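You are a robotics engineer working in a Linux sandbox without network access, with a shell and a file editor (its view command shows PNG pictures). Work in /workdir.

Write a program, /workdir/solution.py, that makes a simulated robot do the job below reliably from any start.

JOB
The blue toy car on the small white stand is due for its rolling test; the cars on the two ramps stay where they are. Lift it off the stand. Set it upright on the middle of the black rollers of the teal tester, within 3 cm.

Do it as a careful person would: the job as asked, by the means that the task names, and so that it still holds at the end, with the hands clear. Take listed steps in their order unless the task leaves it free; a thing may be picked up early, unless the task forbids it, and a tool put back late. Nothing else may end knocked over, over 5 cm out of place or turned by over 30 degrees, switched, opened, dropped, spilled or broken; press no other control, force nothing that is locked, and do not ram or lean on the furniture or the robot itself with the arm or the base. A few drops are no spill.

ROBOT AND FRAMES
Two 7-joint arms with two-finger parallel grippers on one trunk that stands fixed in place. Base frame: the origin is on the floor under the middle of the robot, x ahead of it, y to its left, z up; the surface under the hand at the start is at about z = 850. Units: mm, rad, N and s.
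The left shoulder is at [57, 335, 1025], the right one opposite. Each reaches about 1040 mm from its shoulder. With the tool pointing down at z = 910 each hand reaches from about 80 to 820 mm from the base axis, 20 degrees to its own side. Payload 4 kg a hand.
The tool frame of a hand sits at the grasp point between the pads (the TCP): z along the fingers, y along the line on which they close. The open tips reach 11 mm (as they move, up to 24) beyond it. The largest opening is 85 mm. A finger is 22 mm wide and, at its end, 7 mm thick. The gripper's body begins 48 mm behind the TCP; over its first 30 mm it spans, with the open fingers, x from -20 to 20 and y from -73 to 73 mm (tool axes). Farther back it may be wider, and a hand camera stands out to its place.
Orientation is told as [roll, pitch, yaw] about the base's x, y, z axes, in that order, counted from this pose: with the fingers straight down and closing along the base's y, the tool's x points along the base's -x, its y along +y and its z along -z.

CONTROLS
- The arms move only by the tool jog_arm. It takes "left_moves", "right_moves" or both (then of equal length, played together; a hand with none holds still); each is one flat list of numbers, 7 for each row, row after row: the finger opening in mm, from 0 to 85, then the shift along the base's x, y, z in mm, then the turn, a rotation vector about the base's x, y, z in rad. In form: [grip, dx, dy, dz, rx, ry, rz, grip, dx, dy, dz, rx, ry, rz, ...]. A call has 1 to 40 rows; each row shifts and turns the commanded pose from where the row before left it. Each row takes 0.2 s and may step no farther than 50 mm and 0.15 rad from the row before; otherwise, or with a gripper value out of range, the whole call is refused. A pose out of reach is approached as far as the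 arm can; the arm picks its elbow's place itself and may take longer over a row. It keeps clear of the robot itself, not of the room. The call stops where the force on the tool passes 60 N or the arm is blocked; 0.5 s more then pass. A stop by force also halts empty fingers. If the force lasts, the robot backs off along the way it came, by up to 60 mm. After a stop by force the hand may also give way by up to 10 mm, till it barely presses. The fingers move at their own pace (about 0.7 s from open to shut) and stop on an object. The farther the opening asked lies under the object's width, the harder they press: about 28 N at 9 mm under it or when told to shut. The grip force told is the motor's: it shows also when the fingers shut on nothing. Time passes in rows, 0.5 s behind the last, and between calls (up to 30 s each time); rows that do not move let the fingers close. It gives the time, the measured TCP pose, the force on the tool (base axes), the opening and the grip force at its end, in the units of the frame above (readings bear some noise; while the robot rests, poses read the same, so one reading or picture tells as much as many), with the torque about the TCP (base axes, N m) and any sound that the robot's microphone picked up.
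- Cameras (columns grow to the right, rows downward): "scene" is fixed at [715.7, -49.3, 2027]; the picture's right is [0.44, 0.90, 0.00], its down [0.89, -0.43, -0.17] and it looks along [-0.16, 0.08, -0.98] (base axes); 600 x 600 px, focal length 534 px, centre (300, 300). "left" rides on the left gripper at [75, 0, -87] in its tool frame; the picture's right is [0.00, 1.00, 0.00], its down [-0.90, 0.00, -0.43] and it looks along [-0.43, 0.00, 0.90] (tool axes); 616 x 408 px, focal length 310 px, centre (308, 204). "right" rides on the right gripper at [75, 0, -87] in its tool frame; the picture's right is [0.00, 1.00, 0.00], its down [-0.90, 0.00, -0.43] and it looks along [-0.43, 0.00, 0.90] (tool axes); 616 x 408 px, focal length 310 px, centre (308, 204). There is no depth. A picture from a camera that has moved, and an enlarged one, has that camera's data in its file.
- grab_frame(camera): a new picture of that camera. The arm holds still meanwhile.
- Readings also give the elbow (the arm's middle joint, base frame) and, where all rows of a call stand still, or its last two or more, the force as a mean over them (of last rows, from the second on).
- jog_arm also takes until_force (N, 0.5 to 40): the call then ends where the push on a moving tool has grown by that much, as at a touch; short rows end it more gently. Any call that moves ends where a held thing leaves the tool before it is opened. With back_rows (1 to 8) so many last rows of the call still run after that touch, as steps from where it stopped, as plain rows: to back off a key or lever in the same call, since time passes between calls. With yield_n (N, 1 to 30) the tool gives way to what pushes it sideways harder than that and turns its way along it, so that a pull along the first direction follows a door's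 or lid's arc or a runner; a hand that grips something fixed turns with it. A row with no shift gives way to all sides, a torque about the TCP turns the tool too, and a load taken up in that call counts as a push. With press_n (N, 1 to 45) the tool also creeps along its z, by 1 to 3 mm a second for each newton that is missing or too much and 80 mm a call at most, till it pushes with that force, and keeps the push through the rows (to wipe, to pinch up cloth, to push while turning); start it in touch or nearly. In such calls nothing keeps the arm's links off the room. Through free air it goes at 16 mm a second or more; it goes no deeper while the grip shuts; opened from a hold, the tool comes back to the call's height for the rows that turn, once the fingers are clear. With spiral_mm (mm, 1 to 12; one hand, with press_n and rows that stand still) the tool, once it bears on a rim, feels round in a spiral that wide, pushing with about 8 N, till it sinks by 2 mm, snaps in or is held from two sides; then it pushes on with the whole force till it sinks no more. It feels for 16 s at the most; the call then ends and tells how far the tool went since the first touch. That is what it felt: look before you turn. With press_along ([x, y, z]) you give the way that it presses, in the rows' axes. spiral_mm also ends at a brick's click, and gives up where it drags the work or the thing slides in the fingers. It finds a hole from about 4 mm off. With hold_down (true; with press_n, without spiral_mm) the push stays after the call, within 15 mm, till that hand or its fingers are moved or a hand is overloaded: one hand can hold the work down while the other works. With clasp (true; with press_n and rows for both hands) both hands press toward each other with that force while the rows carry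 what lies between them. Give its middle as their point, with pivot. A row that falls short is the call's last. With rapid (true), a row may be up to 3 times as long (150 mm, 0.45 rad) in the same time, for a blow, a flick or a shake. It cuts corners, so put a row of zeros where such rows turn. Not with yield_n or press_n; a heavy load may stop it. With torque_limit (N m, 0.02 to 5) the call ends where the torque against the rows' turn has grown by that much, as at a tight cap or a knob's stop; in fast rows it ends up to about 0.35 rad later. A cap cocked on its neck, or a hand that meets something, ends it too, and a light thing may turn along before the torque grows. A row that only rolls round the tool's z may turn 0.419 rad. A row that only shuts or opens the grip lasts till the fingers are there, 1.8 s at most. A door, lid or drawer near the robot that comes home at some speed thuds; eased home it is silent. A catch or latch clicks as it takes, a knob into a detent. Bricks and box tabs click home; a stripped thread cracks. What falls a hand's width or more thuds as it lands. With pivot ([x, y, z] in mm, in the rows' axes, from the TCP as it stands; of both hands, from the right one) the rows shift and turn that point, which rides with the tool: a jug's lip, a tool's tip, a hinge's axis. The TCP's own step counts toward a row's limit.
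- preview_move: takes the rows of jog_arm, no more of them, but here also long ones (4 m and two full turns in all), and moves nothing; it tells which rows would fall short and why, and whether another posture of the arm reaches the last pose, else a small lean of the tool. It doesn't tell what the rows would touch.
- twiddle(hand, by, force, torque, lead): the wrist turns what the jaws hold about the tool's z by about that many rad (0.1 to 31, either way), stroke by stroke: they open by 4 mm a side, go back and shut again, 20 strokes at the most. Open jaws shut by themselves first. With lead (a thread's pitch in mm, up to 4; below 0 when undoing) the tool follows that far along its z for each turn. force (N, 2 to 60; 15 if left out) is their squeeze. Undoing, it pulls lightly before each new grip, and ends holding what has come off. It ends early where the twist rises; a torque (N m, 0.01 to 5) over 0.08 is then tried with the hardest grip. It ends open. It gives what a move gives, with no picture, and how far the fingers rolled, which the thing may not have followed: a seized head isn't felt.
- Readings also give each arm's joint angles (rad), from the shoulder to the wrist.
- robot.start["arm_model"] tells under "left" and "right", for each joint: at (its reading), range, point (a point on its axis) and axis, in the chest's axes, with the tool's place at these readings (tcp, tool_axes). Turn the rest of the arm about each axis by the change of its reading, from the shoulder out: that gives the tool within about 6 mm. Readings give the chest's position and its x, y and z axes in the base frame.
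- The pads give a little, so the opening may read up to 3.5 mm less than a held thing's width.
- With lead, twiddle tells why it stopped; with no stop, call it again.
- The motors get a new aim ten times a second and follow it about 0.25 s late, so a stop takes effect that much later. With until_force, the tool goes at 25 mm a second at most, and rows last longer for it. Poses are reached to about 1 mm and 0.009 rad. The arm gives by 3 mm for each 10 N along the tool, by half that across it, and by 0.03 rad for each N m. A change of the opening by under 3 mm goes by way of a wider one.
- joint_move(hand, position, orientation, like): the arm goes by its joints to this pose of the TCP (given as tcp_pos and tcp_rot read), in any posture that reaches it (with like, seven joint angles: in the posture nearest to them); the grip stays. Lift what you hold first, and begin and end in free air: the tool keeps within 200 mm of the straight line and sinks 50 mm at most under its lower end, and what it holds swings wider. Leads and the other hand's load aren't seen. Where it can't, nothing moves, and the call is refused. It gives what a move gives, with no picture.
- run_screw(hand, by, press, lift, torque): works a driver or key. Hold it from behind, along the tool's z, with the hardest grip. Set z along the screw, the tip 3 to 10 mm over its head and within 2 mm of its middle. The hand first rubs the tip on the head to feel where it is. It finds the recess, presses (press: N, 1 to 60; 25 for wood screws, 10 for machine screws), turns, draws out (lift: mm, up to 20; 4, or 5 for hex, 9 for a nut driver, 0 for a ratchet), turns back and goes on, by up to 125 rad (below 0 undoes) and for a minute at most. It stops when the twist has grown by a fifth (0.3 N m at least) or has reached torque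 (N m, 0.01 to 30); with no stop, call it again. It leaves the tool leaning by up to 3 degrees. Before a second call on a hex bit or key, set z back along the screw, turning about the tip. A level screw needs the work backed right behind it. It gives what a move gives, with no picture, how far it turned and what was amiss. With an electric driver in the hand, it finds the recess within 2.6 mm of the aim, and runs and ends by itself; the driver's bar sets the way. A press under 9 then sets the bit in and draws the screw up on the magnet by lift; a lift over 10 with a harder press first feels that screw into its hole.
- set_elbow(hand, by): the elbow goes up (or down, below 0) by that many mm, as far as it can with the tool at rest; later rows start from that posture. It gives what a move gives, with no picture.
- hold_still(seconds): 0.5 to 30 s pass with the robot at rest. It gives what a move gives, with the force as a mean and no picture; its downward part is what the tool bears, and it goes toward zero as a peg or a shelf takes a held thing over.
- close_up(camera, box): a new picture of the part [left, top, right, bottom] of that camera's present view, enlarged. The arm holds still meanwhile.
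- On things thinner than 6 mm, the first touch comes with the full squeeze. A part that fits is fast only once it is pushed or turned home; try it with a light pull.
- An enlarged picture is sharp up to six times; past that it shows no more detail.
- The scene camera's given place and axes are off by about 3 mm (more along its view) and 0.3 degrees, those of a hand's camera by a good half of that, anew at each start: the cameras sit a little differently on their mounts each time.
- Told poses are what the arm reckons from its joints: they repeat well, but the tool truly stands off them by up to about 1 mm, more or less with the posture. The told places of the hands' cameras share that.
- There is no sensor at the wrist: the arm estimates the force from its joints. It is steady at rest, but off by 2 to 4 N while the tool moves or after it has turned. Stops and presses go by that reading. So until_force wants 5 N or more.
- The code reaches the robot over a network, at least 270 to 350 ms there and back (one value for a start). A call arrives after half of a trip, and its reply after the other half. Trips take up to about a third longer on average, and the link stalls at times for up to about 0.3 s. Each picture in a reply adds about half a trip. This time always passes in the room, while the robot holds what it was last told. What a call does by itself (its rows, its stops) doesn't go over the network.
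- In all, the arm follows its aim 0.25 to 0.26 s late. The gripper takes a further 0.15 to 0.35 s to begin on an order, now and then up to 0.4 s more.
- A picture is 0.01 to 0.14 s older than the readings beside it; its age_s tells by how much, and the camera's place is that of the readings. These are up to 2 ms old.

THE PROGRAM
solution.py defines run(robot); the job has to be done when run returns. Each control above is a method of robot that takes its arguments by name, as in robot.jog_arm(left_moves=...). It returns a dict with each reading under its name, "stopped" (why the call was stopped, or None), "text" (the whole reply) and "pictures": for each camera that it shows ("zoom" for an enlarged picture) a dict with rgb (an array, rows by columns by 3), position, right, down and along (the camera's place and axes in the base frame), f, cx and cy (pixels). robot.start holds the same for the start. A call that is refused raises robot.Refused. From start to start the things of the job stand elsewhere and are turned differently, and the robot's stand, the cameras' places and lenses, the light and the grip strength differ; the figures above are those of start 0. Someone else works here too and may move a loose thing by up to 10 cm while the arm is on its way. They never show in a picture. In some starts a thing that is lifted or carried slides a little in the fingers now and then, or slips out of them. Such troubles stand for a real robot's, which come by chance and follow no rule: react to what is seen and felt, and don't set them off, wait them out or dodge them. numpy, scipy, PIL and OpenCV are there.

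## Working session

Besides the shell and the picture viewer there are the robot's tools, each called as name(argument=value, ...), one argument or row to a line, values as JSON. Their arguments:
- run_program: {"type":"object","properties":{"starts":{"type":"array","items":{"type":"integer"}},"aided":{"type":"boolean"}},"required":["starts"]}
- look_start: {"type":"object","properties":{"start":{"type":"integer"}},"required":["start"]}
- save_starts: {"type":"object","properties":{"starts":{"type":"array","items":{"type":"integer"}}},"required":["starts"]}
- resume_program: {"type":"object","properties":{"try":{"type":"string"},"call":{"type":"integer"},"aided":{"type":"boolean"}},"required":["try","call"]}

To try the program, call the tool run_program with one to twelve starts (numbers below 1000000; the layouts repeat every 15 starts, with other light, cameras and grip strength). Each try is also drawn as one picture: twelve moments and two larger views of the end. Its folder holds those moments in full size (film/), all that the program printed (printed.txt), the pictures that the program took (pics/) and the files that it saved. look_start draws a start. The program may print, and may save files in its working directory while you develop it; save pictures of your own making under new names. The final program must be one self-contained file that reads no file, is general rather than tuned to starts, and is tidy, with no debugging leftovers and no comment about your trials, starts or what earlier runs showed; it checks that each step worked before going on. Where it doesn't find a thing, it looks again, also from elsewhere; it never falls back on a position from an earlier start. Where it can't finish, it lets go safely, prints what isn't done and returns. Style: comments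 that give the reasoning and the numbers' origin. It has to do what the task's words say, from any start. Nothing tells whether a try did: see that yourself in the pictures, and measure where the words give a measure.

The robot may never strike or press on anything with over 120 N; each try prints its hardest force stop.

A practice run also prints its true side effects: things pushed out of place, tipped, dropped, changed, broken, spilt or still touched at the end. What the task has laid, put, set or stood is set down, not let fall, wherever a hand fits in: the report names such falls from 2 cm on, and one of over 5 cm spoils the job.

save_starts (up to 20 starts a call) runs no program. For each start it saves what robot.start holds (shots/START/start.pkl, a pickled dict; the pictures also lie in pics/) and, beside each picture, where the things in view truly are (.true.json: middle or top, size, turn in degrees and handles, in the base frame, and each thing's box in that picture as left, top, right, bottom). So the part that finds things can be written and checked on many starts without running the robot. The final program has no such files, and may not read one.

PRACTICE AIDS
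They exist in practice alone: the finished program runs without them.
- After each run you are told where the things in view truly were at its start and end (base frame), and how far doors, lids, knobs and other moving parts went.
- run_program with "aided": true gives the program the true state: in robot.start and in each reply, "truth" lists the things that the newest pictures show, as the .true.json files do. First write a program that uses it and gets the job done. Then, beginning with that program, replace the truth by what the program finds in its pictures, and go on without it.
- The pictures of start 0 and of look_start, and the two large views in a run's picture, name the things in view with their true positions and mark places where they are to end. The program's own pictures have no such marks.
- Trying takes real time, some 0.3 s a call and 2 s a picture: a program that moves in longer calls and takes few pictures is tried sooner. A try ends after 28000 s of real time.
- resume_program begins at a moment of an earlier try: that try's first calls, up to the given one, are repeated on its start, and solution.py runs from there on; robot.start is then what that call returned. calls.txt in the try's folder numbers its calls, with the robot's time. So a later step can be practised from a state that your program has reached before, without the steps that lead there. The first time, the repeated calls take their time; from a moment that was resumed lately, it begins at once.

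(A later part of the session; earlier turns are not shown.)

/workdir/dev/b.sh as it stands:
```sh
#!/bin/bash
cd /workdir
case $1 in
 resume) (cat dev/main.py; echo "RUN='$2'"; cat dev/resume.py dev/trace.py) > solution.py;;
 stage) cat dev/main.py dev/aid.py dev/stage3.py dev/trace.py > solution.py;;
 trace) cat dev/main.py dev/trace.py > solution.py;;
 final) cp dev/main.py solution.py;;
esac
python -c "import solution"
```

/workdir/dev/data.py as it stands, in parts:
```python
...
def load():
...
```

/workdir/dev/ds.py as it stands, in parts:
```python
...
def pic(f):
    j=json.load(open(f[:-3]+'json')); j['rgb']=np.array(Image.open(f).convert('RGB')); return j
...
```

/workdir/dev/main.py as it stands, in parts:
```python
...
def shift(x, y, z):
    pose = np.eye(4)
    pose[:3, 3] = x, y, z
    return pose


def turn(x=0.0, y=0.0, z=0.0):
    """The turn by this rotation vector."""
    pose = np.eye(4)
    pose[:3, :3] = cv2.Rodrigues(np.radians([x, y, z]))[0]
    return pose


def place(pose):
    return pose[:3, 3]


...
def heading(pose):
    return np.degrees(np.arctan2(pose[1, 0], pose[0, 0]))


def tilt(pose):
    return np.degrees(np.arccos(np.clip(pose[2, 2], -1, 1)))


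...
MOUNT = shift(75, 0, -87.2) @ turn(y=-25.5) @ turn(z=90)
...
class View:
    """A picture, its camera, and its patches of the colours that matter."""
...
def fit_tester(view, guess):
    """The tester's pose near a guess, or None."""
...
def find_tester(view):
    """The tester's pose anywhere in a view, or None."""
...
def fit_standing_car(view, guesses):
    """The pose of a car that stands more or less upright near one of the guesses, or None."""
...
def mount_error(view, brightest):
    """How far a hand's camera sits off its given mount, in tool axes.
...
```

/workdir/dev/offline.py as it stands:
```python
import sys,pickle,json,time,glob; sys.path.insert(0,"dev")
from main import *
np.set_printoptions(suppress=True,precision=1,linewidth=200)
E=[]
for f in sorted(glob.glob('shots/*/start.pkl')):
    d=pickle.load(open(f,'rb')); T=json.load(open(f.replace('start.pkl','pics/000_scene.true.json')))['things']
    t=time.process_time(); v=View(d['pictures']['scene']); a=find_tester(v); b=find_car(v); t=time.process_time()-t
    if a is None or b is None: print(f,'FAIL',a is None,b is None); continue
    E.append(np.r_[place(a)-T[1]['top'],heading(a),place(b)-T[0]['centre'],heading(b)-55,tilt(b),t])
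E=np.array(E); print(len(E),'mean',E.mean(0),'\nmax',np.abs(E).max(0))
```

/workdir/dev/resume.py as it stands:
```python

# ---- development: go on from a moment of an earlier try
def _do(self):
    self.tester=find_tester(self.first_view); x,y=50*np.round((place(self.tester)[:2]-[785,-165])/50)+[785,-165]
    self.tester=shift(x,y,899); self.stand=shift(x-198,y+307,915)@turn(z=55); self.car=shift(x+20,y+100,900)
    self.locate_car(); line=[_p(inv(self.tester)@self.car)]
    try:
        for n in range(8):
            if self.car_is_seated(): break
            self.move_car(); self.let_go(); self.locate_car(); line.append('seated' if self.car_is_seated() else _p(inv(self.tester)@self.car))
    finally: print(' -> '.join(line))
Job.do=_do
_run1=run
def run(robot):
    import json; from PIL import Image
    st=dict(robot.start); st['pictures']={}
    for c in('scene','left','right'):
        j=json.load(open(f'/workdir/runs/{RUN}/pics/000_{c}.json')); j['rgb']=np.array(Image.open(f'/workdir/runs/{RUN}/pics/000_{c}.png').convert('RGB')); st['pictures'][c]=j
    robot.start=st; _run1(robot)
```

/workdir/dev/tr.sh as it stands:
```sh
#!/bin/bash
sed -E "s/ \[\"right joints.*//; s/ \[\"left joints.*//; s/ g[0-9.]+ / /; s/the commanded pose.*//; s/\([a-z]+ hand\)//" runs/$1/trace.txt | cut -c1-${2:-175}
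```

View /tmp/m.png

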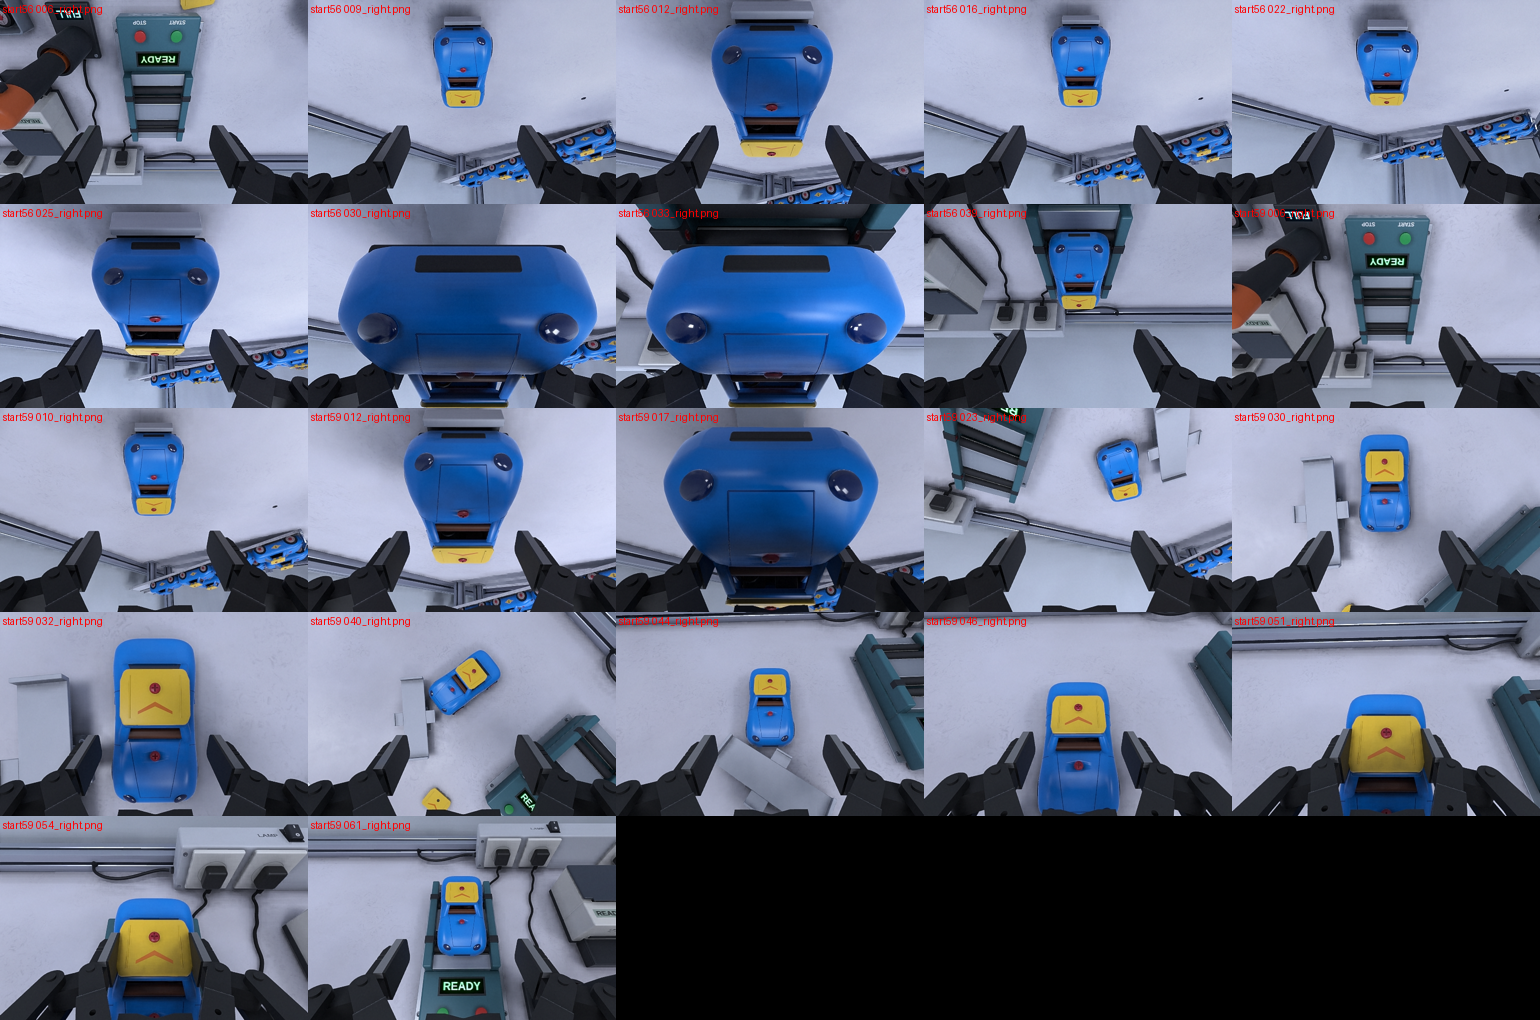

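```bash
cd /workdir && export OMP_NUM_THREADS=1; cat > dev/margin.py <<'E'
import sys,glob; sys.path.insert(0,'dev')
from main import *
from ds import pic
np.set_printoptions(suppress=True,precision=1)
for run in sorted(sum((glob.glob(f'runs/{a}_*') for a in sys.argv[1:]),[])):
    F=sorted(glob.glob(run+'/pics/*_right.png')); br=View(pic(F[0])).light; V=[]
    for f in F[1:4]+F[-1:]:
        v=View(pic(f)); br=np.maximum(br,v.light); e=mount_error(v,np.minimum(br,1)); v.camera=v.camera@inv(MOUNT)@shift(*e)@MOUNT; V.append((v,e))
    s=View(pic(run+'/pics/000_scene.png')); t=fit_tester(V[0][0],find_tester(s))
    x,y=50*np.round((place(t)[:2]-[785,-165])/50)+[785,-165]; T=shift(x,y,899); S=shift(x-198,y+307,915)@turn(z=55)
    h=fit_standing_car(V[2][0],[S]); c=fit_standing_car(V[3][0],[T@shift(0,0,35)])
    print(run[5:],'tester',place(inv(T)@t),'hover',None if h is None else (place(inv(S)@h),round(heading(h)-55,1),round(tilt(h),1)),'end',None if c is None else (place(inv(t)@c)-[0,0,35],round(tilt(inv(t)@c),1)),V[0][1],V[2][1])
E
python dev/margin.py 018 019 029 | sed 's/array//g; s/np.float64//g; s/[()]//g'; dev/b.sh trace
```

```text
018_start31 tester [ 0.7 -0.1 -2.9] hover [-0.2,  0.5, -0.6], -0.1, 0.0 end [-4.8,  0.9,  4.5], 2.1 [-0.3 -0.3  1.4] [-0.3 -0.3  1.2]
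018_start44 tester [ 0.7 -0.4 -0.1] hover [-0.2,  0.2, -0. ], 0.0, 0.0 end [-2.8, -0.4,  1.3], 0.1 [ 1.  -0.8 -0.4] [ 1.  -0.8 -0.4]
018_start45 tester [ 2.2  0.5 -0.3] hover [0.9, 1. , 0.4], 0.0, 0.1 end [-3.7,  0.1,  2.4], 0.0 [0.1 1.9 2. ] [0.  1.9 2. ]
018_start46 tester [ 1.5 -0.7 -0.6] hover [ 0.3, -0.3, -0. ], 0.2, 0.0 end [-3.2,  0.3,  2. ], 0.1 [ 0.3 -0.7  1.9] [ 0.3 -0.6  1.9]
018_start47 tester [-0.5 -0.  -1.2] hover [-0.3,  1.1, -0.8], -0.2, 0.0 end [-2.7,  0.3,  1.4], 0.1 [1.7 2.3 0.5] [1.7 2.3 0.5]
018_start48 tester [ 1.2 -2.9  0.2] hover [-0.6, -0.8, -0.3], 0.1, 0.0 end [-2.4, -0.5,  1.3], 0.0 [-0.5  0.4  1.7] [-0.5  0.4  1.7]
019_start48 tester [ 1.2 -3.   0.3] hover [-0.8, -1.2, -0.1], 0.1, 0.0 end [-2.8, -0.7,  0.9], 0.0 [-0.5  0.4  1.7] [-0.5  0.4  1.7]
019_start49 tester [ 1.2 -0.7  0.7] hover [-0.1, -0. ,  0.7], 0.1, 0.0 end [-3.6, -0.3,  1.3], 0.1 [0.2 1.1 0. ] [0.2 1.1 0.1]
019_start50 tester [ 0.1 -0.6 -0.6] hover [-0.7,  1.1, -0.3], 0.0, 0.0 end [-2.9,  0.2,  0.9], 0.1 [ 0.5 -1.   1. ] [ 0.5 -1.   1.1]
019_start51 tester [ 1.1 -0.7 -0. ] hover [-0.6, -1.2,  0.7], 0.1, 0.0 end [-2.1,  0.7,  2.4], 0.1 [ 0.9 -2.9  0.9] [ 0.9 -2.9  0.9]
019_start52 tester [ 2.2 -0.7 -0.2] hover [ 0.1, -1.2, -0.5], 0.0, 0.0 end [-3.3, -0.1,  1.2], 0.1 [-0.2 -0.8 -2. ] [-0.2 -0.8 -2. ]
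019_start53 tester [ 1.2 -2.4  0.9] hover [-0.2,  0.1, -0.5], 0.3, 0.1 end [-2.9, -1. ,  0.8], 0.1 [-1.8  0.5  4.3] [-1.9  0.5  4.4]
029_start54 tester [ 0.8 -0.1  0.1] hover [-0.6, -0.1,  0.4], 0.2, 0.0 end [-2.9,  0.5,  1.4], 0.0 [-0.1  0.4  0.9] [-0.1  0.4  0.9]
029_start55 tester [ 2.2 -0.3 -0.6] hover [ 0.3,  0.5, -0.2], 0.1, 0.0 end [-3.7, -0.6,  1.8], 0.1 [ 1.2 -0.7  2.4] [ 1.2 -0.7  2.4]
029_start56 tester [ 0.9 -0.2  0.4] hover [-0.2,  0.3,  0.2], 0.0, 0.0 end [-5. ,  0.5,  2.5], 0.1 [-0.  -1.6  0.4] [-0.  -1.6  0.4]
029_start57 tester [3.2 0.7 1.3] hover [ 0.8, -0.1,  0.4], 0.1, 0.1 end [-4. ,  0.1,  0.6], 0.1 [ 1.5 -2.  -0.6] [ 1.5 -2.  -0.5]
029_start58 tester [ 2.5 -2.4 -0.2] hover [ 0.1, -1.2, -0.1], -0.1, 0.0 end [-3.1, -0.8,  1.4], 0.1 [-0.8  0.6 -0.4] [-0.8  0.6 -0.4]
029_start59 tester [-0.6 -1.1 -0.3] hover [-0.9,  0.8, -0.5], -0.2, 0.0 end [-2.3, -0.3,  3.1], 0.1 [-0.4 -0.4 -2.3] [-0.4 -0.3 -2.3]
029_start60 tester [ 2.6 -2.1 -0.2] hover [ 0.4, -1.8, -0.4], 0.1, 0.0 end [-3.4, -0.9,  1.5], 0.1 [-0.3  1.3 -0.2] [-0.2  1.3 -0.1]
029_start61 tester [ 1.7 -1.3 -1. ] hover [ 0.2, -1.3,  0.2], -0.1, 0.0 end [-4.2, -0.1,  3.8], 1.6 [-2.1 -1.3  0.3] [-2.1 -1.3  0.3]
029_start62 tester [ 0.8 -1.3  0.7] hover [-1.2, -0.1,  0.2], 0.2, 0.0 end [-3.2,  0.5,  1. ], 0.0 [ 1.3 -0.8 -0.3] [ 1.3 -0.8 -0.2]
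029_start63 tester [ 1.6 -0.5 -1.4] hover [ 0.2, -0.3, -0.8], -0.1, 0.0 end [-2.9, -0.3,  1.7], 0.1 [-0.4  2.5  1. ] [-0.4  2.6  1. ]
```

run_program(
  starts=[56],
  aided=true,
)

```text
start 56: the program ran to its end; ended at 58 s after 34 calls; force stops 0; side effects: none; picture: runs/030_start56/film.png
truly, at the start (base frame, mm): toy car middle [587.0, 92.0, 915.0], turned -35.0 degrees; tester rollers top [785.0, -215.0, 899.0], turned -90.0 degrees; direction switch middle [615.0, -365.0, 1039.0], slid to -5.0 (shut -5.0, open 5.0); cordless screwdriver middle [635.0, -365.0, 975.0], turned -90.0 degrees; front right wheel middle [529.0, 73.0, 897.0], turned to 0.0 degrees (shut 0.0, open 360.0); bonnet screw middle [568.0, 65.0, 923.0], turned -35.0 degrees; car roof middle [597.0, 106.0, 941.0], turned -35.0 degrees; roof screw middle [601.0, 112.0, 942.0], turned -35.0 degrees; spare screw middle [520.0, -326.0, 858.0], turned 10.0 degrees; spare screw middle [539.0, -325.0, 858.0], turned -70.0 degrees; spare screw middle [530.0, -338.0, 859.0], turned -55.0 degrees; stop button middle [619.0, -245.0, 887.0], slid to -0.0 (shut 0.0, open 3.0); parts tray middle [532.0, -350.0, 862.0], turned -92.0 degrees; car roof middle [560.0, -153.0, 853.0], turned -80.0 degrees; start button middle [619.0, -185.0, 887.0], slid to -0.0 (shut 0.0, open 3.0); spare screw middle [544.0, -338.0, 858.0], turned 15.0 degrees
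truly, at the end (base frame, mm): toy car middle [785.0, -215.0, 934.0], turned -90.0 degrees; bonnet screw middle [752.0, -215.0, 942.0], turned -90.0 degrees; car roof middle [802.0, -215.0, 961.0], turned -90.0 degrees; front right wheel middle [736.0, -178.0, 916.0], turned to 5.2 degrees (shut 0.0, open 360.0); front left wheel middle [736.0, -252.0, 916.0], turned to 4.9 degrees (shut 0.0, open 360.0); direction switch middle [615.0, -365.0, 1039.0], slid to -5.0 (shut -5.0, open 5.0); roof screw middle [809.0, -215.0, 961.0], turned -90.0 degrees; first test roller middle [722.0, -215.0, 894.0], turned to -0.0 degrees (shut 0.0, open 360.0); cordless screwdriver middle [635.0, -365.0, 975.0], turned -90.0 degrees; second test roller middle [749.0, -215.0, 894.0], turned to 0.0 degrees (shut 0.0, open 360.0); start button middle [619.0, -185.0, 887.0], slid to -0.0 (shut 0.0, open 3.0); stop button middle [619.0, -245.0, 887.0], slid to -0.0 (shut 0.0, open 3.0); rear right wheel middle [836.0, -178.0, 916.0], turned to 9.6 degrees (shut 0.0, open 360.0); third test roller middle [822.0, -215.0, 894.0], turned to -0.0 degrees (shut 0.0, open 360.0); fourth test roller middle [849.0, -215.0, 894.0], turned to 0.0 degrees (shut 0.0, open 360.0); car roof middle [560.0, -153.0, 853.0], turned -80.0 degrees
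truly, parts that move: direction switch slides from -5 (shut) to 5 (open) mm: -5 at the start, -5 to -5 on the way, -5 at the end; front right wheel turns from 0 (shut) to 360 (open) degrees: 0 at the start, 0 to 5.2 on the way, 5.2 at the end; stop button slides from 0 (shut) to 3 (open) mm: -0 at the start, -0 to -0 on the way, -0 at the end; start button slides from 0 (shut) to 3 (open) mm: -0 at the start, -0 to -0 on the way, -0 at the end; front left wheel turns from 0 (shut) to 360 (open) degrees: 0 at the start, 0 to 4.9 on the way, 4.9 at the end; first test roller turns from 0 (shut) to 360 (open) degrees: 0 at the start, 0 to 0 on the way, -0 at the end; second test roller turns from 0 (shut) to 360 (open) degrees: 0 at the start, 0 to 0 on the way, 0 at the end; third test roller turns from 0 (shut) to 360 (open) degrees: 0 at the start, 0 to 0 on the way, -0 at the end
The car is not on the rollers yet; going on from where it is now.
Done: the car stands on the rollers, 5 mm from their middle.
```

```bash
cd /workdir && dev/b.sh final; dev/tr.sh 030_start56 220 | grep -v truth | sed -E 's/ e[0-9]+ q\[[^]]*\]//' | head -16
```

```text
2 4.3 l [338.9, 437.4, 1129.6] [-0.002, 0.002, 0.345] F[0.0, -1.0, -0.6] w85.2 
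4 7.3 r [630.2, -219.8, 1089.4] [-0.002, -0.263, -0.009] F[-0.8, -2.4, -0.4] w85.2 
  measure_tester:  [785.9, -214.9, 899.4] h0.0 t0.1[-0.  -1.6  0.4]
6 right hand would fall short: row 5 (row 5: joint 1 at its end (1 is at the shoulder); short by 8.0 mm and 0.0 rad; another posture of the arm reaches 
  PLAN right w81 z[ 0.5   0.   -0.87] x[-0.87  0.   -0.5 ] legs3 goal [785.9, -214.9, 934.4] h0.0 t0.1
8 17.4 r [573.6, -73.5, 1090.3] [0.395, -0.391, -0.328] F[-1.2, -1.7, 1.7] w85.2 
9 20.9 r [536.8, 19.3, 1059.7] [0.003, -0.524, 0.951] F[0.9, -3.3, -0.3] w85.2 
  locate_car:  [586.4, 92.1, 915.4] h55.0 t0.0
11 23.6 r [572.1, 71.6, 952.3] [-0.004, -0.521, 0.964] F[1.4, -5.6, -0.4] w85.2 
  locate_car:  [586.5, 92.2, 915.3] h55.1 t0.0
13 27.6 r [586.5, 88.8, 915.2] [0.004, -0.53, 0.962] F[-1.1, -0.5, -0.1] w85.2 
14 30.1 r [538.7, 18.1, 1061.0] [0.004, -0.53, 0.962] F[1.1, 0.7, -1.4] w85.2 
  locate_car:  [586.4, 92.2, 915.4] h55.2 t0.0
16 right hand would fall short: row 5 (row 5: joint 1 at its end (1 is at the shoulder); short by 46.0 mm and 0.0 rad; another posture of the arm reaches
17 right hand would fall short: row 5 (row 5: joint 1 at its end (1 is at the shoulder); short by 46.0 mm and 0.0 rad; another posture of the arm reaches
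18 right hand would fall short: row 1, 2, 3, 4, 5, 6, 7 (row 1: joint 1, 7 at its end (1 is at the shoulder); short by 24.0 mm and 1.641 rad; another pos
```

```bash
cd /workdir && dev/tr.sh 030_start56 170 | grep -v truth | sed -E 's/\(1 is at the shoulder\)//; s/would fall short//; s/; another.*//' | grep -v locate; python - <<'E'
import pickle,glob,numpy as np
np.set_printoptions(suppress=True,precision=2,linewidth=150)
for i,f in enumerate(sorted(glob.glob('shots/*/start.pkl'),key=lambda f:int(f.split('/')[1]))[:15]):
    s=pickle.load(open(f,'rb'))
    if i==0: print(s['arm_model']['right']); print([j['range'] for j in s['arm_model']['left']['joints']] if 'joints' in s['arm_model']['left'] else '')
    print(f.split('/')[1],np.round(s['right_tcp_pos']),np.array(s['right_joint angles']))
E
for r in runs/018* runs/019*; do grep -m1 "w81" $r/trace.txt | sed -E 's/.* e([0-9]+) (q\[[^]]*\]).*/\1 \2/'; done
```

```text
2 4.3 l [338.9, 437.4, 1129.6] [-0.002, 0.002, 0.345] F[0.0, -1.0, -0.6] w85.2 e1444 q[0.7, -0.1, 0.9, 1.6, 0.1, 1.6, 3.1] 
4 7.3 r [630.2, -219.8, 1089.4] [-0.002, -0.263, -0.009] F[-0.8, -2.4, -0.4] w85.2 e1355 q[2.8, -0.7, 1.9, 1.2, 0.8, 1.5, 2.5] 
  measure_tester:  [785.9, -214.9, 899.4] h0.0 t0.1[-0.  -1.6  0.4]
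6 right hand : row 5 (row 5: joint 1 at its end ; short by 8.0 mm and 0.0 rad
  PLAN right w81 z[ 0.5   0.   -0.87] x[-0.87  0.   -0.5 ] legs3 goal [785.9, -214.9, 934.4] h0.0 t0.1
8 17.4 r [573.6, -73.5, 1090.3] [0.395, -0.391, -0.328] F[-1.2, -1.7, 1.7] w85.2 e1389 q[2.7, -0.5, 1.8, 1.6, 0.8, 1.0, 1.8] 
9 20.9 r [536.8, 19.3, 1059.7] [0.003, -0.524, 0.951] F[0.9, -3.3, -0.3] w85.2 e1314 q[2.8, -0.8, 1.6, 1.5, 1.0, 1.1, 2.8] 
11 23.6 r [572.1, 71.6, 952.3] [-0.004, -0.521, 0.964] F[1.4, -5.6, -0.4] w85.2 e1264 q[3.0, -1.0, 1.8, 1.5, 1.2, 0.9, 2.7] 
13 27.6 r [586.5, 88.8, 915.2] [0.004, -0.53, 0.962] F[-1.1, -0.5, -0.1] w85.2 e1171 q[3.1, -1.2, 1.6, 1.5, 1.5, 1.1, 2.6] 
14 30.1 r [538.7, 18.1, 1061.0] [0.004, -0.53, 0.962] F[1.1, 0.7, -1.4] w85.2 e1257 q[2.9, -1.0, 1.3, 1.5, 1.2, 1.3, 2.7] 
16 right hand : row 5 (row 5: joint 1 at its end ; short by 46.0 mm and 0.0 rad
17 right hand : row 5 (row 5: joint 1 at its end ; short by 46.0 mm and 0.0 rad
18 right hand : row 1, 2, 3, 4, 5, 6, 7 (row 1: joint 1, 7 at its end ; short by 24.0 mm and 1.641 rad
  PLAN right w81 z[ 0.64  0.   -0.77] x[-0.77  0.   -0.64] legs1 goal [785.9, -214.9, 934.4] h0.0 t0.1
20 33.3 r [523.7, 1.6, 1040.2] [-0.003, -0.7, 0.958] F[0.5, 0.3, -1.7] w85.2 e1239 q[2.7, -1.1, 1.3, 1.8, 1.4, 1.1, 2.5] 
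22 36.1 r [567.0, 64.4, 947.8] [-0.003, -0.696, 0.967] F[-0.1, 1.3, 1.2] w85.2 e1184 q[2.9, -1.2, 1.5, 1.8, 1.6, 1.0, 2.5] 
24 40.1 r [585.9, 90.7, 910.2] [-0.002, -0.696, 0.965] F[-0.3, -0.2, -0.6] w85.2 e1158 q[3.0, -1.3, 1.6, 1.7, 1.7, 0.9, 2.4] 
25 42.0 r [585.9, 90.6, 910.6] [-0.003, -0.7, 0.967] F[-0.3, 0.2, 1.2] w80.8 e1158 q[3.0, -1.3, 1.6, 1.7, 1.7, 0.9, 2.4] 
26 43.5 r [586.4, 90.4, 966.0] [0.0, -0.7, 0.965] F[1.0, -0.9, -2.9] w80.8 e1189 q[3.0, -1.2, 1.5, 1.6, 1.6, 1.0, 2.5] 
28 48.3 r [785.1, -215.5, 961.4] [-0.003, -0.656, 0.005] F[-1.4, 2.4, -3.6] w80.8 e1211 q[2.7, -1.1, 1.7, 1.4, 1.7, 1.2, 2.1] 
30 51.6 r [785.8, -215.1, 932.3] [-0.002, -0.66, 0.003] F[-1.7, -0.1, -0.8] w80.8 e1198 q[2.7, -1.2, 1.7, 1.4, 1.7, 1.1, 2.0] ["stopped in row 9 : the force on the tool c
31 53.3 r [784.5, -215.0, 930.5] [-0.003, -0.671, 0.004] F[0.1, -0.6, -0.7] w80.8 e1199 q[2.7, -1.2, 1.7, 1.4, 1.7, 1.1, 2.0] ["stopped in row 4 : the force on the tool c
32 54.7 r [784.5, -215.0, 930.6] [-0.004, -0.661, 0.003] F[1.3, -0.1, 0.2] w85.2 e1199 q[2.7, -1.2, 1.7, 1.4, 1.7, 1.1, 2.0] 
33 57.2 r [678.6, -215.2, 1063.6] [-0.003, -0.663, 0.003] F[1.9, -0.2, 0.0] w85.2 e1297 q[2.6, -0.9, 1.5, 1.6, 1.5, 1.3, 2.0] 
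{'at': [-0.75259, 0.25988, -1.31144, 1.48405, 0.25255, 1.58808, 2.59548], 'range': [[-3.05433, 3.05433], [-2.19911, 2.19911], [-3.05433, 3.05433], [0.03491, 2.53073], [-3.05433, 3.05433], [-2.04204, 2.04204], [-3.05433, 3.05433]], 'point': [[60.0, -330.0, -128.4], [56.3, -333.9, 0.0], [91.4, -375.5, 203.3], [127.7, -407.2, 408.2], [302.6, -293.8, 413.6], [393.0, -238.7, 415.5], [393.2, -238.7, 248.0]], 'axis': [[0.0, 0.0, 1.0], [0.6835, 0.73, 0.0], [-0.1876, 0.1757, -0.9664], [-0.5065, 0.8257, 0.2484], [-0.8547, -0.5189, -0.0181], [-0.5189, 0.8548, -0.0015], [-0.0015, 0.0009, 1.0]], 'slides': [False, False, False, False, False, False, False], 'tcp': [393.4, -238.8, 106.0], 'tool_axes': [[-1.0, 0.0006, -0.0015], [0.0006, 1.0, -0.0009], [0.0015, -0.0009, -1.0]]}

0 [ 393. -239. 1131.] [-0.75  0.26 -1.31  1.48  0.25  1.59  2.6 ]
1 [ 426. -172. 1097.] [-0.22  0.31 -0.86  1.44  0.23  1.5   2.5 ]
2 [ 403. -222. 1179.] [-0.51  0.24 -1.09  1.28  0.22  1.74  2.62]
3 [ 339. -162. 1192.] [ 0.53  0.04 -0.01  1.35  0.    1.75  2.6 ]
4 [ 355. -124. 1158.] [ 0.6   0.11 -0.    1.38  0.    1.65  2.54]
5 [ 352. -135. 1194.] [ 0.58  0.1  -0.    1.28  0.    1.76  2.56]
6 [ 430. -162. 1135.] [ 0.03  0.26 -0.55  1.31  0.14  1.61  2.58]
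7 [ 440. -136. 1097.] [ 0.04  0.33 -0.63  1.36  0.2   1.51  2.49]
8 [ 324. -190. 1206.] [ 0.7  -0.02  0.21  1.37  0.01  1.8   2.65]
9 [ 429. -163. 1140.] [-0.    0.27 -0.59  1.29  0.15  1.63  2.58]
10 [ 338. -165. 1190.] [ 0.52  0.03 -0.01  1.37  0.    1.74  2.61]
11 [ 346. -148. 1194.] [ 0.54  0.07 -0.03  1.31  0.    1.76  2.58]
12 [ 445. -114. 1097.] [ 0.21  0.34 -0.44  1.31  0.14  1.52  2.5 ]
13 [ 434. -151. 1097.] [-0.02  0.3  -0.65  1.4   0.18  1.5   2.52]
14 [ 427. -170. 1097.] [-0.28  0.35 -1.    1.43  0.29  1.51  2.44]
  PLAN right w81 z[ 0.5   0.   -0.87] x[-0.87  0.   -0.5 ] legs4 goal [785.8, -115.1, 931.1] h-0.2 t0.1
  PLAN right w81 z[ 0.5   0.   -0.87] x[-0.87  0.   -0.5 ] legs4 goal [835.8, -165.4, 933.9] h-0.1 t0.1
  PLAN right w81 z[ 0.5   0.   -0.87] x[-0.87  0.   -0.5 ] legs4 goal [837.2, -214.5, 933.7] h-0.0 t0.1
  PLAN right w81 z[ 0.5   0.   -0.87] x[-0.87  0.   -0.5 ] legs4 goal [786.5, -115.7, 933.4] h0.0 t0.1
  PLAN right w81 z[ 0.5   0.   -0.87] x[-0.87  0.   -0.5 ] legs4 goal [784.6, -165.0, 932.8] h-0.2 t0.1
  PLAN right w81 z[ 0.5   0.   -0.87] x[-0.87  0.   -0.5 ] legs4 goal [836.2, -167.9, 934.2] h-0.1 t0.1
  PLAN right w81 z[ 0.5   0.   -0.87] x[-0.87  0.   -0.5 ] legs4 goal [836.2, -168.0, 934.3] h-0.2 t0.1
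  PLAN right w81 z[ 0.5   0.   -0.87] x[-0.87  0.   -0.5 ] legs4 goal [836.3, -115.7, 934.7] h-0.1 t0.1
  PLAN right w81 z[ 0.5   0.   -0.87] x[-0.87  0.   -0.5 ] legs4 goal [785.2, -165.6, 933.4] h-0.1 t0.1
  PLAN right w81 z[ 0.5   0.   -0.87] x[-0.87  0.   -0.5 ] legs4 goal [786.2, -165.8, 934.0] h-0.0 t0.1
  PLAN right w81 z[ 0.5   0.   -0.87] x[-0.87  0.   -0.5 ] legs4 goal [837.3, -115.7, 933.8] h-0.2 t0.1
  PLAN right w81 z[ 0.5   0.   -0.87] x[-0.87  0.   -0.5 ] legs4 goal [836.2, -217.4, 934.9] h0.1 t0.1
```

```bash
cd /workdir && for r in runs/0*; do [ -f $r/trace.txt ] && echo $r $(( ${r##*start} % 15 )) $(grep -m1 -B1 "measure_tester" $r/trace.txt -B2 | grep " r \[" | tail -1 | sed -E 's/.* e([0-9]+) (q\[[^]]*\]).*/\2/; s/.*(q\[[^]]*\]).*/\1/' | cut -c1-50); done | grep "q\[" | sort -k2 -n | awk '!s[$2 $3 $4]++'
```

```text
runs/006_start30 0 q[-0.2, 0.6, -0.8, 1.2, 0.6, 1.2, 2.6]
runs/011_start30 0 q[-0.1, 0.7, -0.7, 0.9, 0.6, 1.5, 2.7]
runs/018_start45 0 q[0.2, 0.6, 0.1, 0.9, 0.0, 1.4, 3.0]
runs/006_start31 1 q[0.1, 0.7, -0.7, 0.9, 0.6, 1.5, 2.5]
runs/018_start46 1 q[0.4, 0.6, 0.0, 1.0, 0.1, 1.3, 2.7]
runs/006_start32 2 q[0.4, 0.5, 0.1, 1.1, 0.0, 1.3, 2.8]
runs/006_start33 3 q[0.3, 0.7, 0.2, 0.8, -0.0, 1.4, 2.9]
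runs/006_start34 4 q[0.1, 0.8, -0.7, 0.7, 0.6, 1.5, 2.6]
runs/008_start34 4 q[0.3, 1.0, -0.7, 0.3, 0.7, 1.8, 2.7]
runs/019_start49 4 q[0.3, 0.7, -0.1, 0.7, 0.1, 1.5, 2.8]
runs/006_start35 5 q[-0.0, 0.8, -0.9, 0.8, 0.7, 1.6, 2.6]
runs/011_start35 5 q[-0.1, 0.7, -1.0, 1.1, 0.7, 1.4, 2.4]
runs/019_start50 5 q[0.3, 0.5, -0.1, 1.1, 0.2, 1.3, 2.8]
runs/006_start36 6 q[0.3, 0.5, 0.1, 1.1, 0.0, 1.3, 2.9]
runs/019_start51 6 q[-0.2, 0.7, -1.1, 1.0, 0.8, 1.5, 2.4]
runs/006_start37 7 q[0.2, 1.0, -0.7, 0.3, 0.7, 1.8, 2.7]
runs/019_start52 7 q[0.4, 0.7, -0.0, 0.7, 0.1, 1.5, 2.8]
runs/019_start53 8 q[0.4, 0.6, 0.4, 0.9, -0.2, 1.4, 3.1]
runs/014_start40 10 q[0.2, 0.6, 0.1, 0.9, 0.0, 1.4, 3.0]
runs/014_start41 11 q[0.3, 0.5, 0.1, 1.2, 0.0, 1.3, 2.9]
runs/030_start56 11 q[2.8, -0.7, 1.9, 1.2, 0.8, 1.5, 2.5]
runs/014_start42 12 q[0.3, 0.6, -0.2, 1.0, 0.2, 1.4, 2.6]
runs/014_start43 13 q[0.3, 0.5, -0.1, 1.1, 0.1, 1.3, 2.8]
runs/018_start44 14 q[0.1, 0.7, -0.5, 0.8, 0.4, 1.5, 2.7]
```

save_starts(
  starts=[56,200,201,202,203,204,205,206,207,208,209,210,211,212,213,214,215,216,217,218],
)

```text
shots/56: start.pkl, pics/000_scene.true.json, pics/000_right.true.json, pics/000_left.true.json
shots/200: start.pkl, pics/000_scene.true.json, pics/000_right.true.json, pics/000_left.true.json
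shots/201: start.pkl, pics/000_scene.true.json, pics/000_right.true.json, pics/000_left.true.json
shots/202: start.pkl, pics/000_scene.true.json, pics/000_right.true.json, pics/000_left.true.json
shots/203: start.pkl, pics/000_scene.true.json, pics/000_right.true.json, pics/000_left.true.json
shots/204: start.pkl, pics/000_scene.true.json, pics/000_right.true.json, pics/000_left.true.json
shots/205: start.pkl, pics/000_scene.true.json, pics/000_right.true.json, pics/000_left.true.json
shots/206: start.pkl, pics/000_scene.true.json, pics/000_right.true.json, pics/000_left.true.json
shots/207: start.pkl, pics/000_scene.true.json, pics/000_right.true.json, pics/000_left.true.json
shots/208: start.pkl, pics/000_scene.true.json, pics/000_right.true.json, pics/000_left.true.json
shots/209: start.pkl, pics/000_scene.true.json, pics/000_right.true.json, pics/000_left.true.json
shots/210: start.pkl, pics/000_scene.true.json, pics/000_right.true.json, pics/000_left.true.json
shots/211: start.pkl, pics/000_scene.true.json, pics/000_right.true.json, pics/000_left.true.json
shots/212: start.pkl, pics/000_scene.true.json, pics/000_right.true.json, pics/000_left.true.json
shots/213: start.pkl, pics/000_scene.true.json, pics/000_right.true.json, pics/000_left.true.json
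shots/214: start.pkl, pics/000_scene.true.json, pics/000_right.true.json, pics/000_left.true.json
shots/215: start.pkl, pics/000_scene.true.json, pics/000_right.true.json, pics/000_left.true.json
shots/216: start.pkl, pics/000_scene.true.json, pics/000_right.true.json, pics/000_left.true.json
shots/217: start.pkl, pics/000_scene.true.json, pics/000_right.true.json, pics/000_left.true.json
shots/218: start.pkl, pics/000_scene.true.json, pics/000_right.true.json, pics/000_left.true.json
```

save_starts(
  starts=[219,220,221,222,223,224,225,226,227,228,229,230,231,232,233,234,235,236,237,238],
)

```text
shots/219: start.pkl, pics/000_scene.true.json, pics/000_right.true.json, pics/000_left.true.json
shots/220: start.pkl, pics/000_scene.true.json, pics/000_right.true.json, pics/000_left.true.json
shots/221: start.pkl, pics/000_scene.true.json, pics/000_right.true.json, pics/000_left.true.json
shots/222: start.pkl, pics/000_scene.true.json, pics/000_right.true.json, pics/000_left.true.json
shots/223: start.pkl, pics/000_scene.true.json, pics/000_right.true.json, pics/000_left.true.json
shots/224: start.pkl, pics/000_scene.true.json, pics/000_right.true.json, pics/000_left.true.json
shots/225: start.pkl, pics/000_scene.true.json, pics/000_right.true.json, pics/000_left.true.json
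shots/226: start.pkl, pics/000_scene.true.json, pics/000_right.true.json, pics/000_left.true.json
shots/227: start.pkl, pics/000_scene.true.json, pics/000_right.true.json, pics/000_left.true.json
shots/228: start.pkl, pics/000_scene.true.json, pics/000_right.true.json, pics/000_left.true.json
shots/229: start.pkl, pics/000_scene.true.json, pics/000_right.true.json, pics/000_left.true.json
shots/230: start.pkl, pics/000_scene.true.json, pics/000_right.true.json, pics/000_left.true.json
shots/231: start.pkl, pics/000_scene.true.json, pics/000_right.true.json, pics/000_left.true.json
shots/232: start.pkl, pics/000_scene.true.json, pics/000_right.true.json, pics/000_left.true.json
shots/233: start.pkl, pics/000_scene.true.json, pics/000_right.true.json, pics/000_left.true.json
shots/234: start.pkl, pics/000_scene.true.json, pics/000_right.true.json, pics/000_left.true.json
shots/235: start.pkl, pics/000_scene.true.json, pics/000_right.true.json, pics/000_left.true.json
shots/236: start.pkl, pics/000_scene.true.json, pics/000_right.true.json, pics/000_left.true.json
shots/237: start.pkl, pics/000_scene.true.json, pics/000_right.true.json, pics/000_left.true.json
shots/238: start.pkl, pics/000_scene.true.json, pics/000_right.true.json, pics/000_left.true.json
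```

```bash
cd /workdir && export OMP_NUM_THREADS=1; python - <<'E'
import pickle,glob,numpy as np
np.set_printoptions(suppress=True,precision=2,linewidth=150)
R=[]
for f in glob.glob('shots/*/start.pkl'):
    s=pickle.load(open(f,'rb')); R.append((s['right_joint angles'][1],f.split('/')[1],np.round(s['right_tcp_pos']),np.array(s['right_joint angles']),np.round(s['left_tcp_pos']),np.array(s['left_joint angles'])[[0,1,2,6]]))
R.sort(key=lambda r:r[0])
for r in R[:14]+R[-2:]: print(*r[1:])
print(len(R), sorted(round(r[3][6],1) for r in R)[::6])
E
python dev/offline.py | tail -2
```

```text
56 [ 400. -227. 1164.] [ 2.3  -0.35  1.57  1.41  0.35  1.72  2.48] [ 354.  125. 1176.] [ 0.55  0.11 -0.07  2.53]
8 [ 324. -190. 1206.] [ 0.7  -0.02  0.21  1.37  0.01  1.8   2.65] [ 431.  159. 1124.] [ 0.    0.28 -0.59  2.57]
235 [ 326. -188. 1214.] [ 0.61 -0.01  0.13  1.33  0.    1.82  2.65] [ 333.  549. 1174.] [-0.26  0.09  0.47 -2.41]
213 [ 334. -174. 1177.] [ 0.44  0.01 -0.08  1.43  0.    1.7   2.62] [ 359.  112. 1192.] [ 0.44  0.16 -0.24  2.48]
212 [ 332. -176. 1224.] [ 0.53  0.02  0.02  1.26 -0.    1.85  2.63] [ 354.  127. 1182.] [ 0.46  0.12 -0.17  2.52]
10 [ 338. -165. 1190.] [ 0.52  0.03 -0.01  1.37  0.    1.74  2.61] [ 422.  182. 1097.] [-0.37  0.35 -1.08  2.44]
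3 [ 339. -162. 1192.] [ 0.53  0.04 -0.01  1.35  0.    1.75  2.6 ] [ 343.  154. 1181.] [0.57 0.05 0.02 2.59]
219 [ 338. -166. 1214.] [ 0.51  0.04 -0.02  1.27  0.    1.82  2.61] [ 358.  117. 1198.] [ 0.6   0.14 -0.02  2.52]
236 [ 341. -158. 1188.] [0.55 0.04 0.   1.36 0.   1.74 2.6 ] [ 441.  130. 1138.] [ 0.18  0.31 -0.46  2.54]
207 [ 340. -159. 1169.] [ 0.24  0.05 -0.32  1.42  0.02  1.68  2.58] [ 430.  161. 1138.] [ 0.03  0.27 -0.55  2.58]
224 [ 342. -159. 1167.] [ 0.26  0.05 -0.3   1.42  0.02  1.67  2.58] [ 339.  163. 1189.] [0.59 0.04 0.06 2.61]
232 [ 344. -152. 1178.] [ 0.55  0.06 -0.    1.38 -0.    1.71  2.58] [ 395.  235. 1173.] [-0.48  0.16 -0.92  2.73]
15 [ 345. -149. 1174.] [0.56 0.06 0.   1.38 0.   1.7  2.58] [ 438.  141. 1097.] [ 0.    0.33 -0.66  2.49]
11 [ 346. -148. 1194.] [ 0.54  0.07 -0.03  1.31  0.    1.76  2.58] [ 364.   96. 1172.] [ 0.44  0.18 -0.27  2.44]
14 [ 427. -170. 1097.] [-0.28  0.35 -1.    1.43  0.29  1.51  2.44] [ 412.  202. 1129.] [-0.14  0.19 -0.6   2.68]
233 [ 386. -250. 1126.] [-0.88  0.36 -1.56  1.52  0.36  1.61  2.48] [ 334.  548. 1192.] [-0.16  0.1   0.6  -2.4 ]
60 [np.float64(2.4), np.float64(2.5), np.float64(2.5), np.float64(2.5), np.float64(2.5), np.float64(2.6), np.float64(2.6), np.float64(2.6), np.float64(2.6), np.float64(2.6)]
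58 mean [ 1.7 -1.8 -3.  -0.1  0.2 -0.6 -3.2 -0.2  0.1  0.7] 
max [ 9.3  9.8 17.8  0.7  9.6  7.9 17.6  0.8  2.3  0.8]
```

```bash
cd /workdir && export OMP_NUM_THREADS=1; cat dev/offline.py; python dev/offline.py | grep -iv "^[0-9]* *\[" | head
```

```text
import sys,pickle,json,time,glob; sys.path.insert(0,"dev")
from main import *
np.set_printoptions(suppress=True,precision=1,linewidth=200)
E=[]
for f in sorted(glob.glob('shots/*/start.pkl')):
    d=pickle.load(open(f,'rb')); T=json.load(open(f.replace('start.pkl','pics/000_scene.true.json')))['things']
    t=time.process_time(); v=View(d['pictures']['scene']); a=find_tester(v); b=find_car(v); t=time.process_time()-t
    if a is None or b is None: print(f,'FAIL',a is None,b is None); continue
    E.append(np.r_[place(a)-T[1]['top'],heading(a),place(b)-T[0]['centre'],heading(b)-55,tilt(b),t])
E=np.array(E); print(len(E),'mean',E.mean(0),'\nmax',np.abs(E).max(0))
shots/224/start.pkl FAIL True False
shots/228/start.pkl FAIL True False
58 mean [ 1.7 -1.8 -3.  -0.1  0.2 -0.6 -3.2 -0.2  0.1  0.7] 
max [ 9.3  9.8 17.8  0.7  9.6  7.9 17.6  0.8  2.3  0.9]
```

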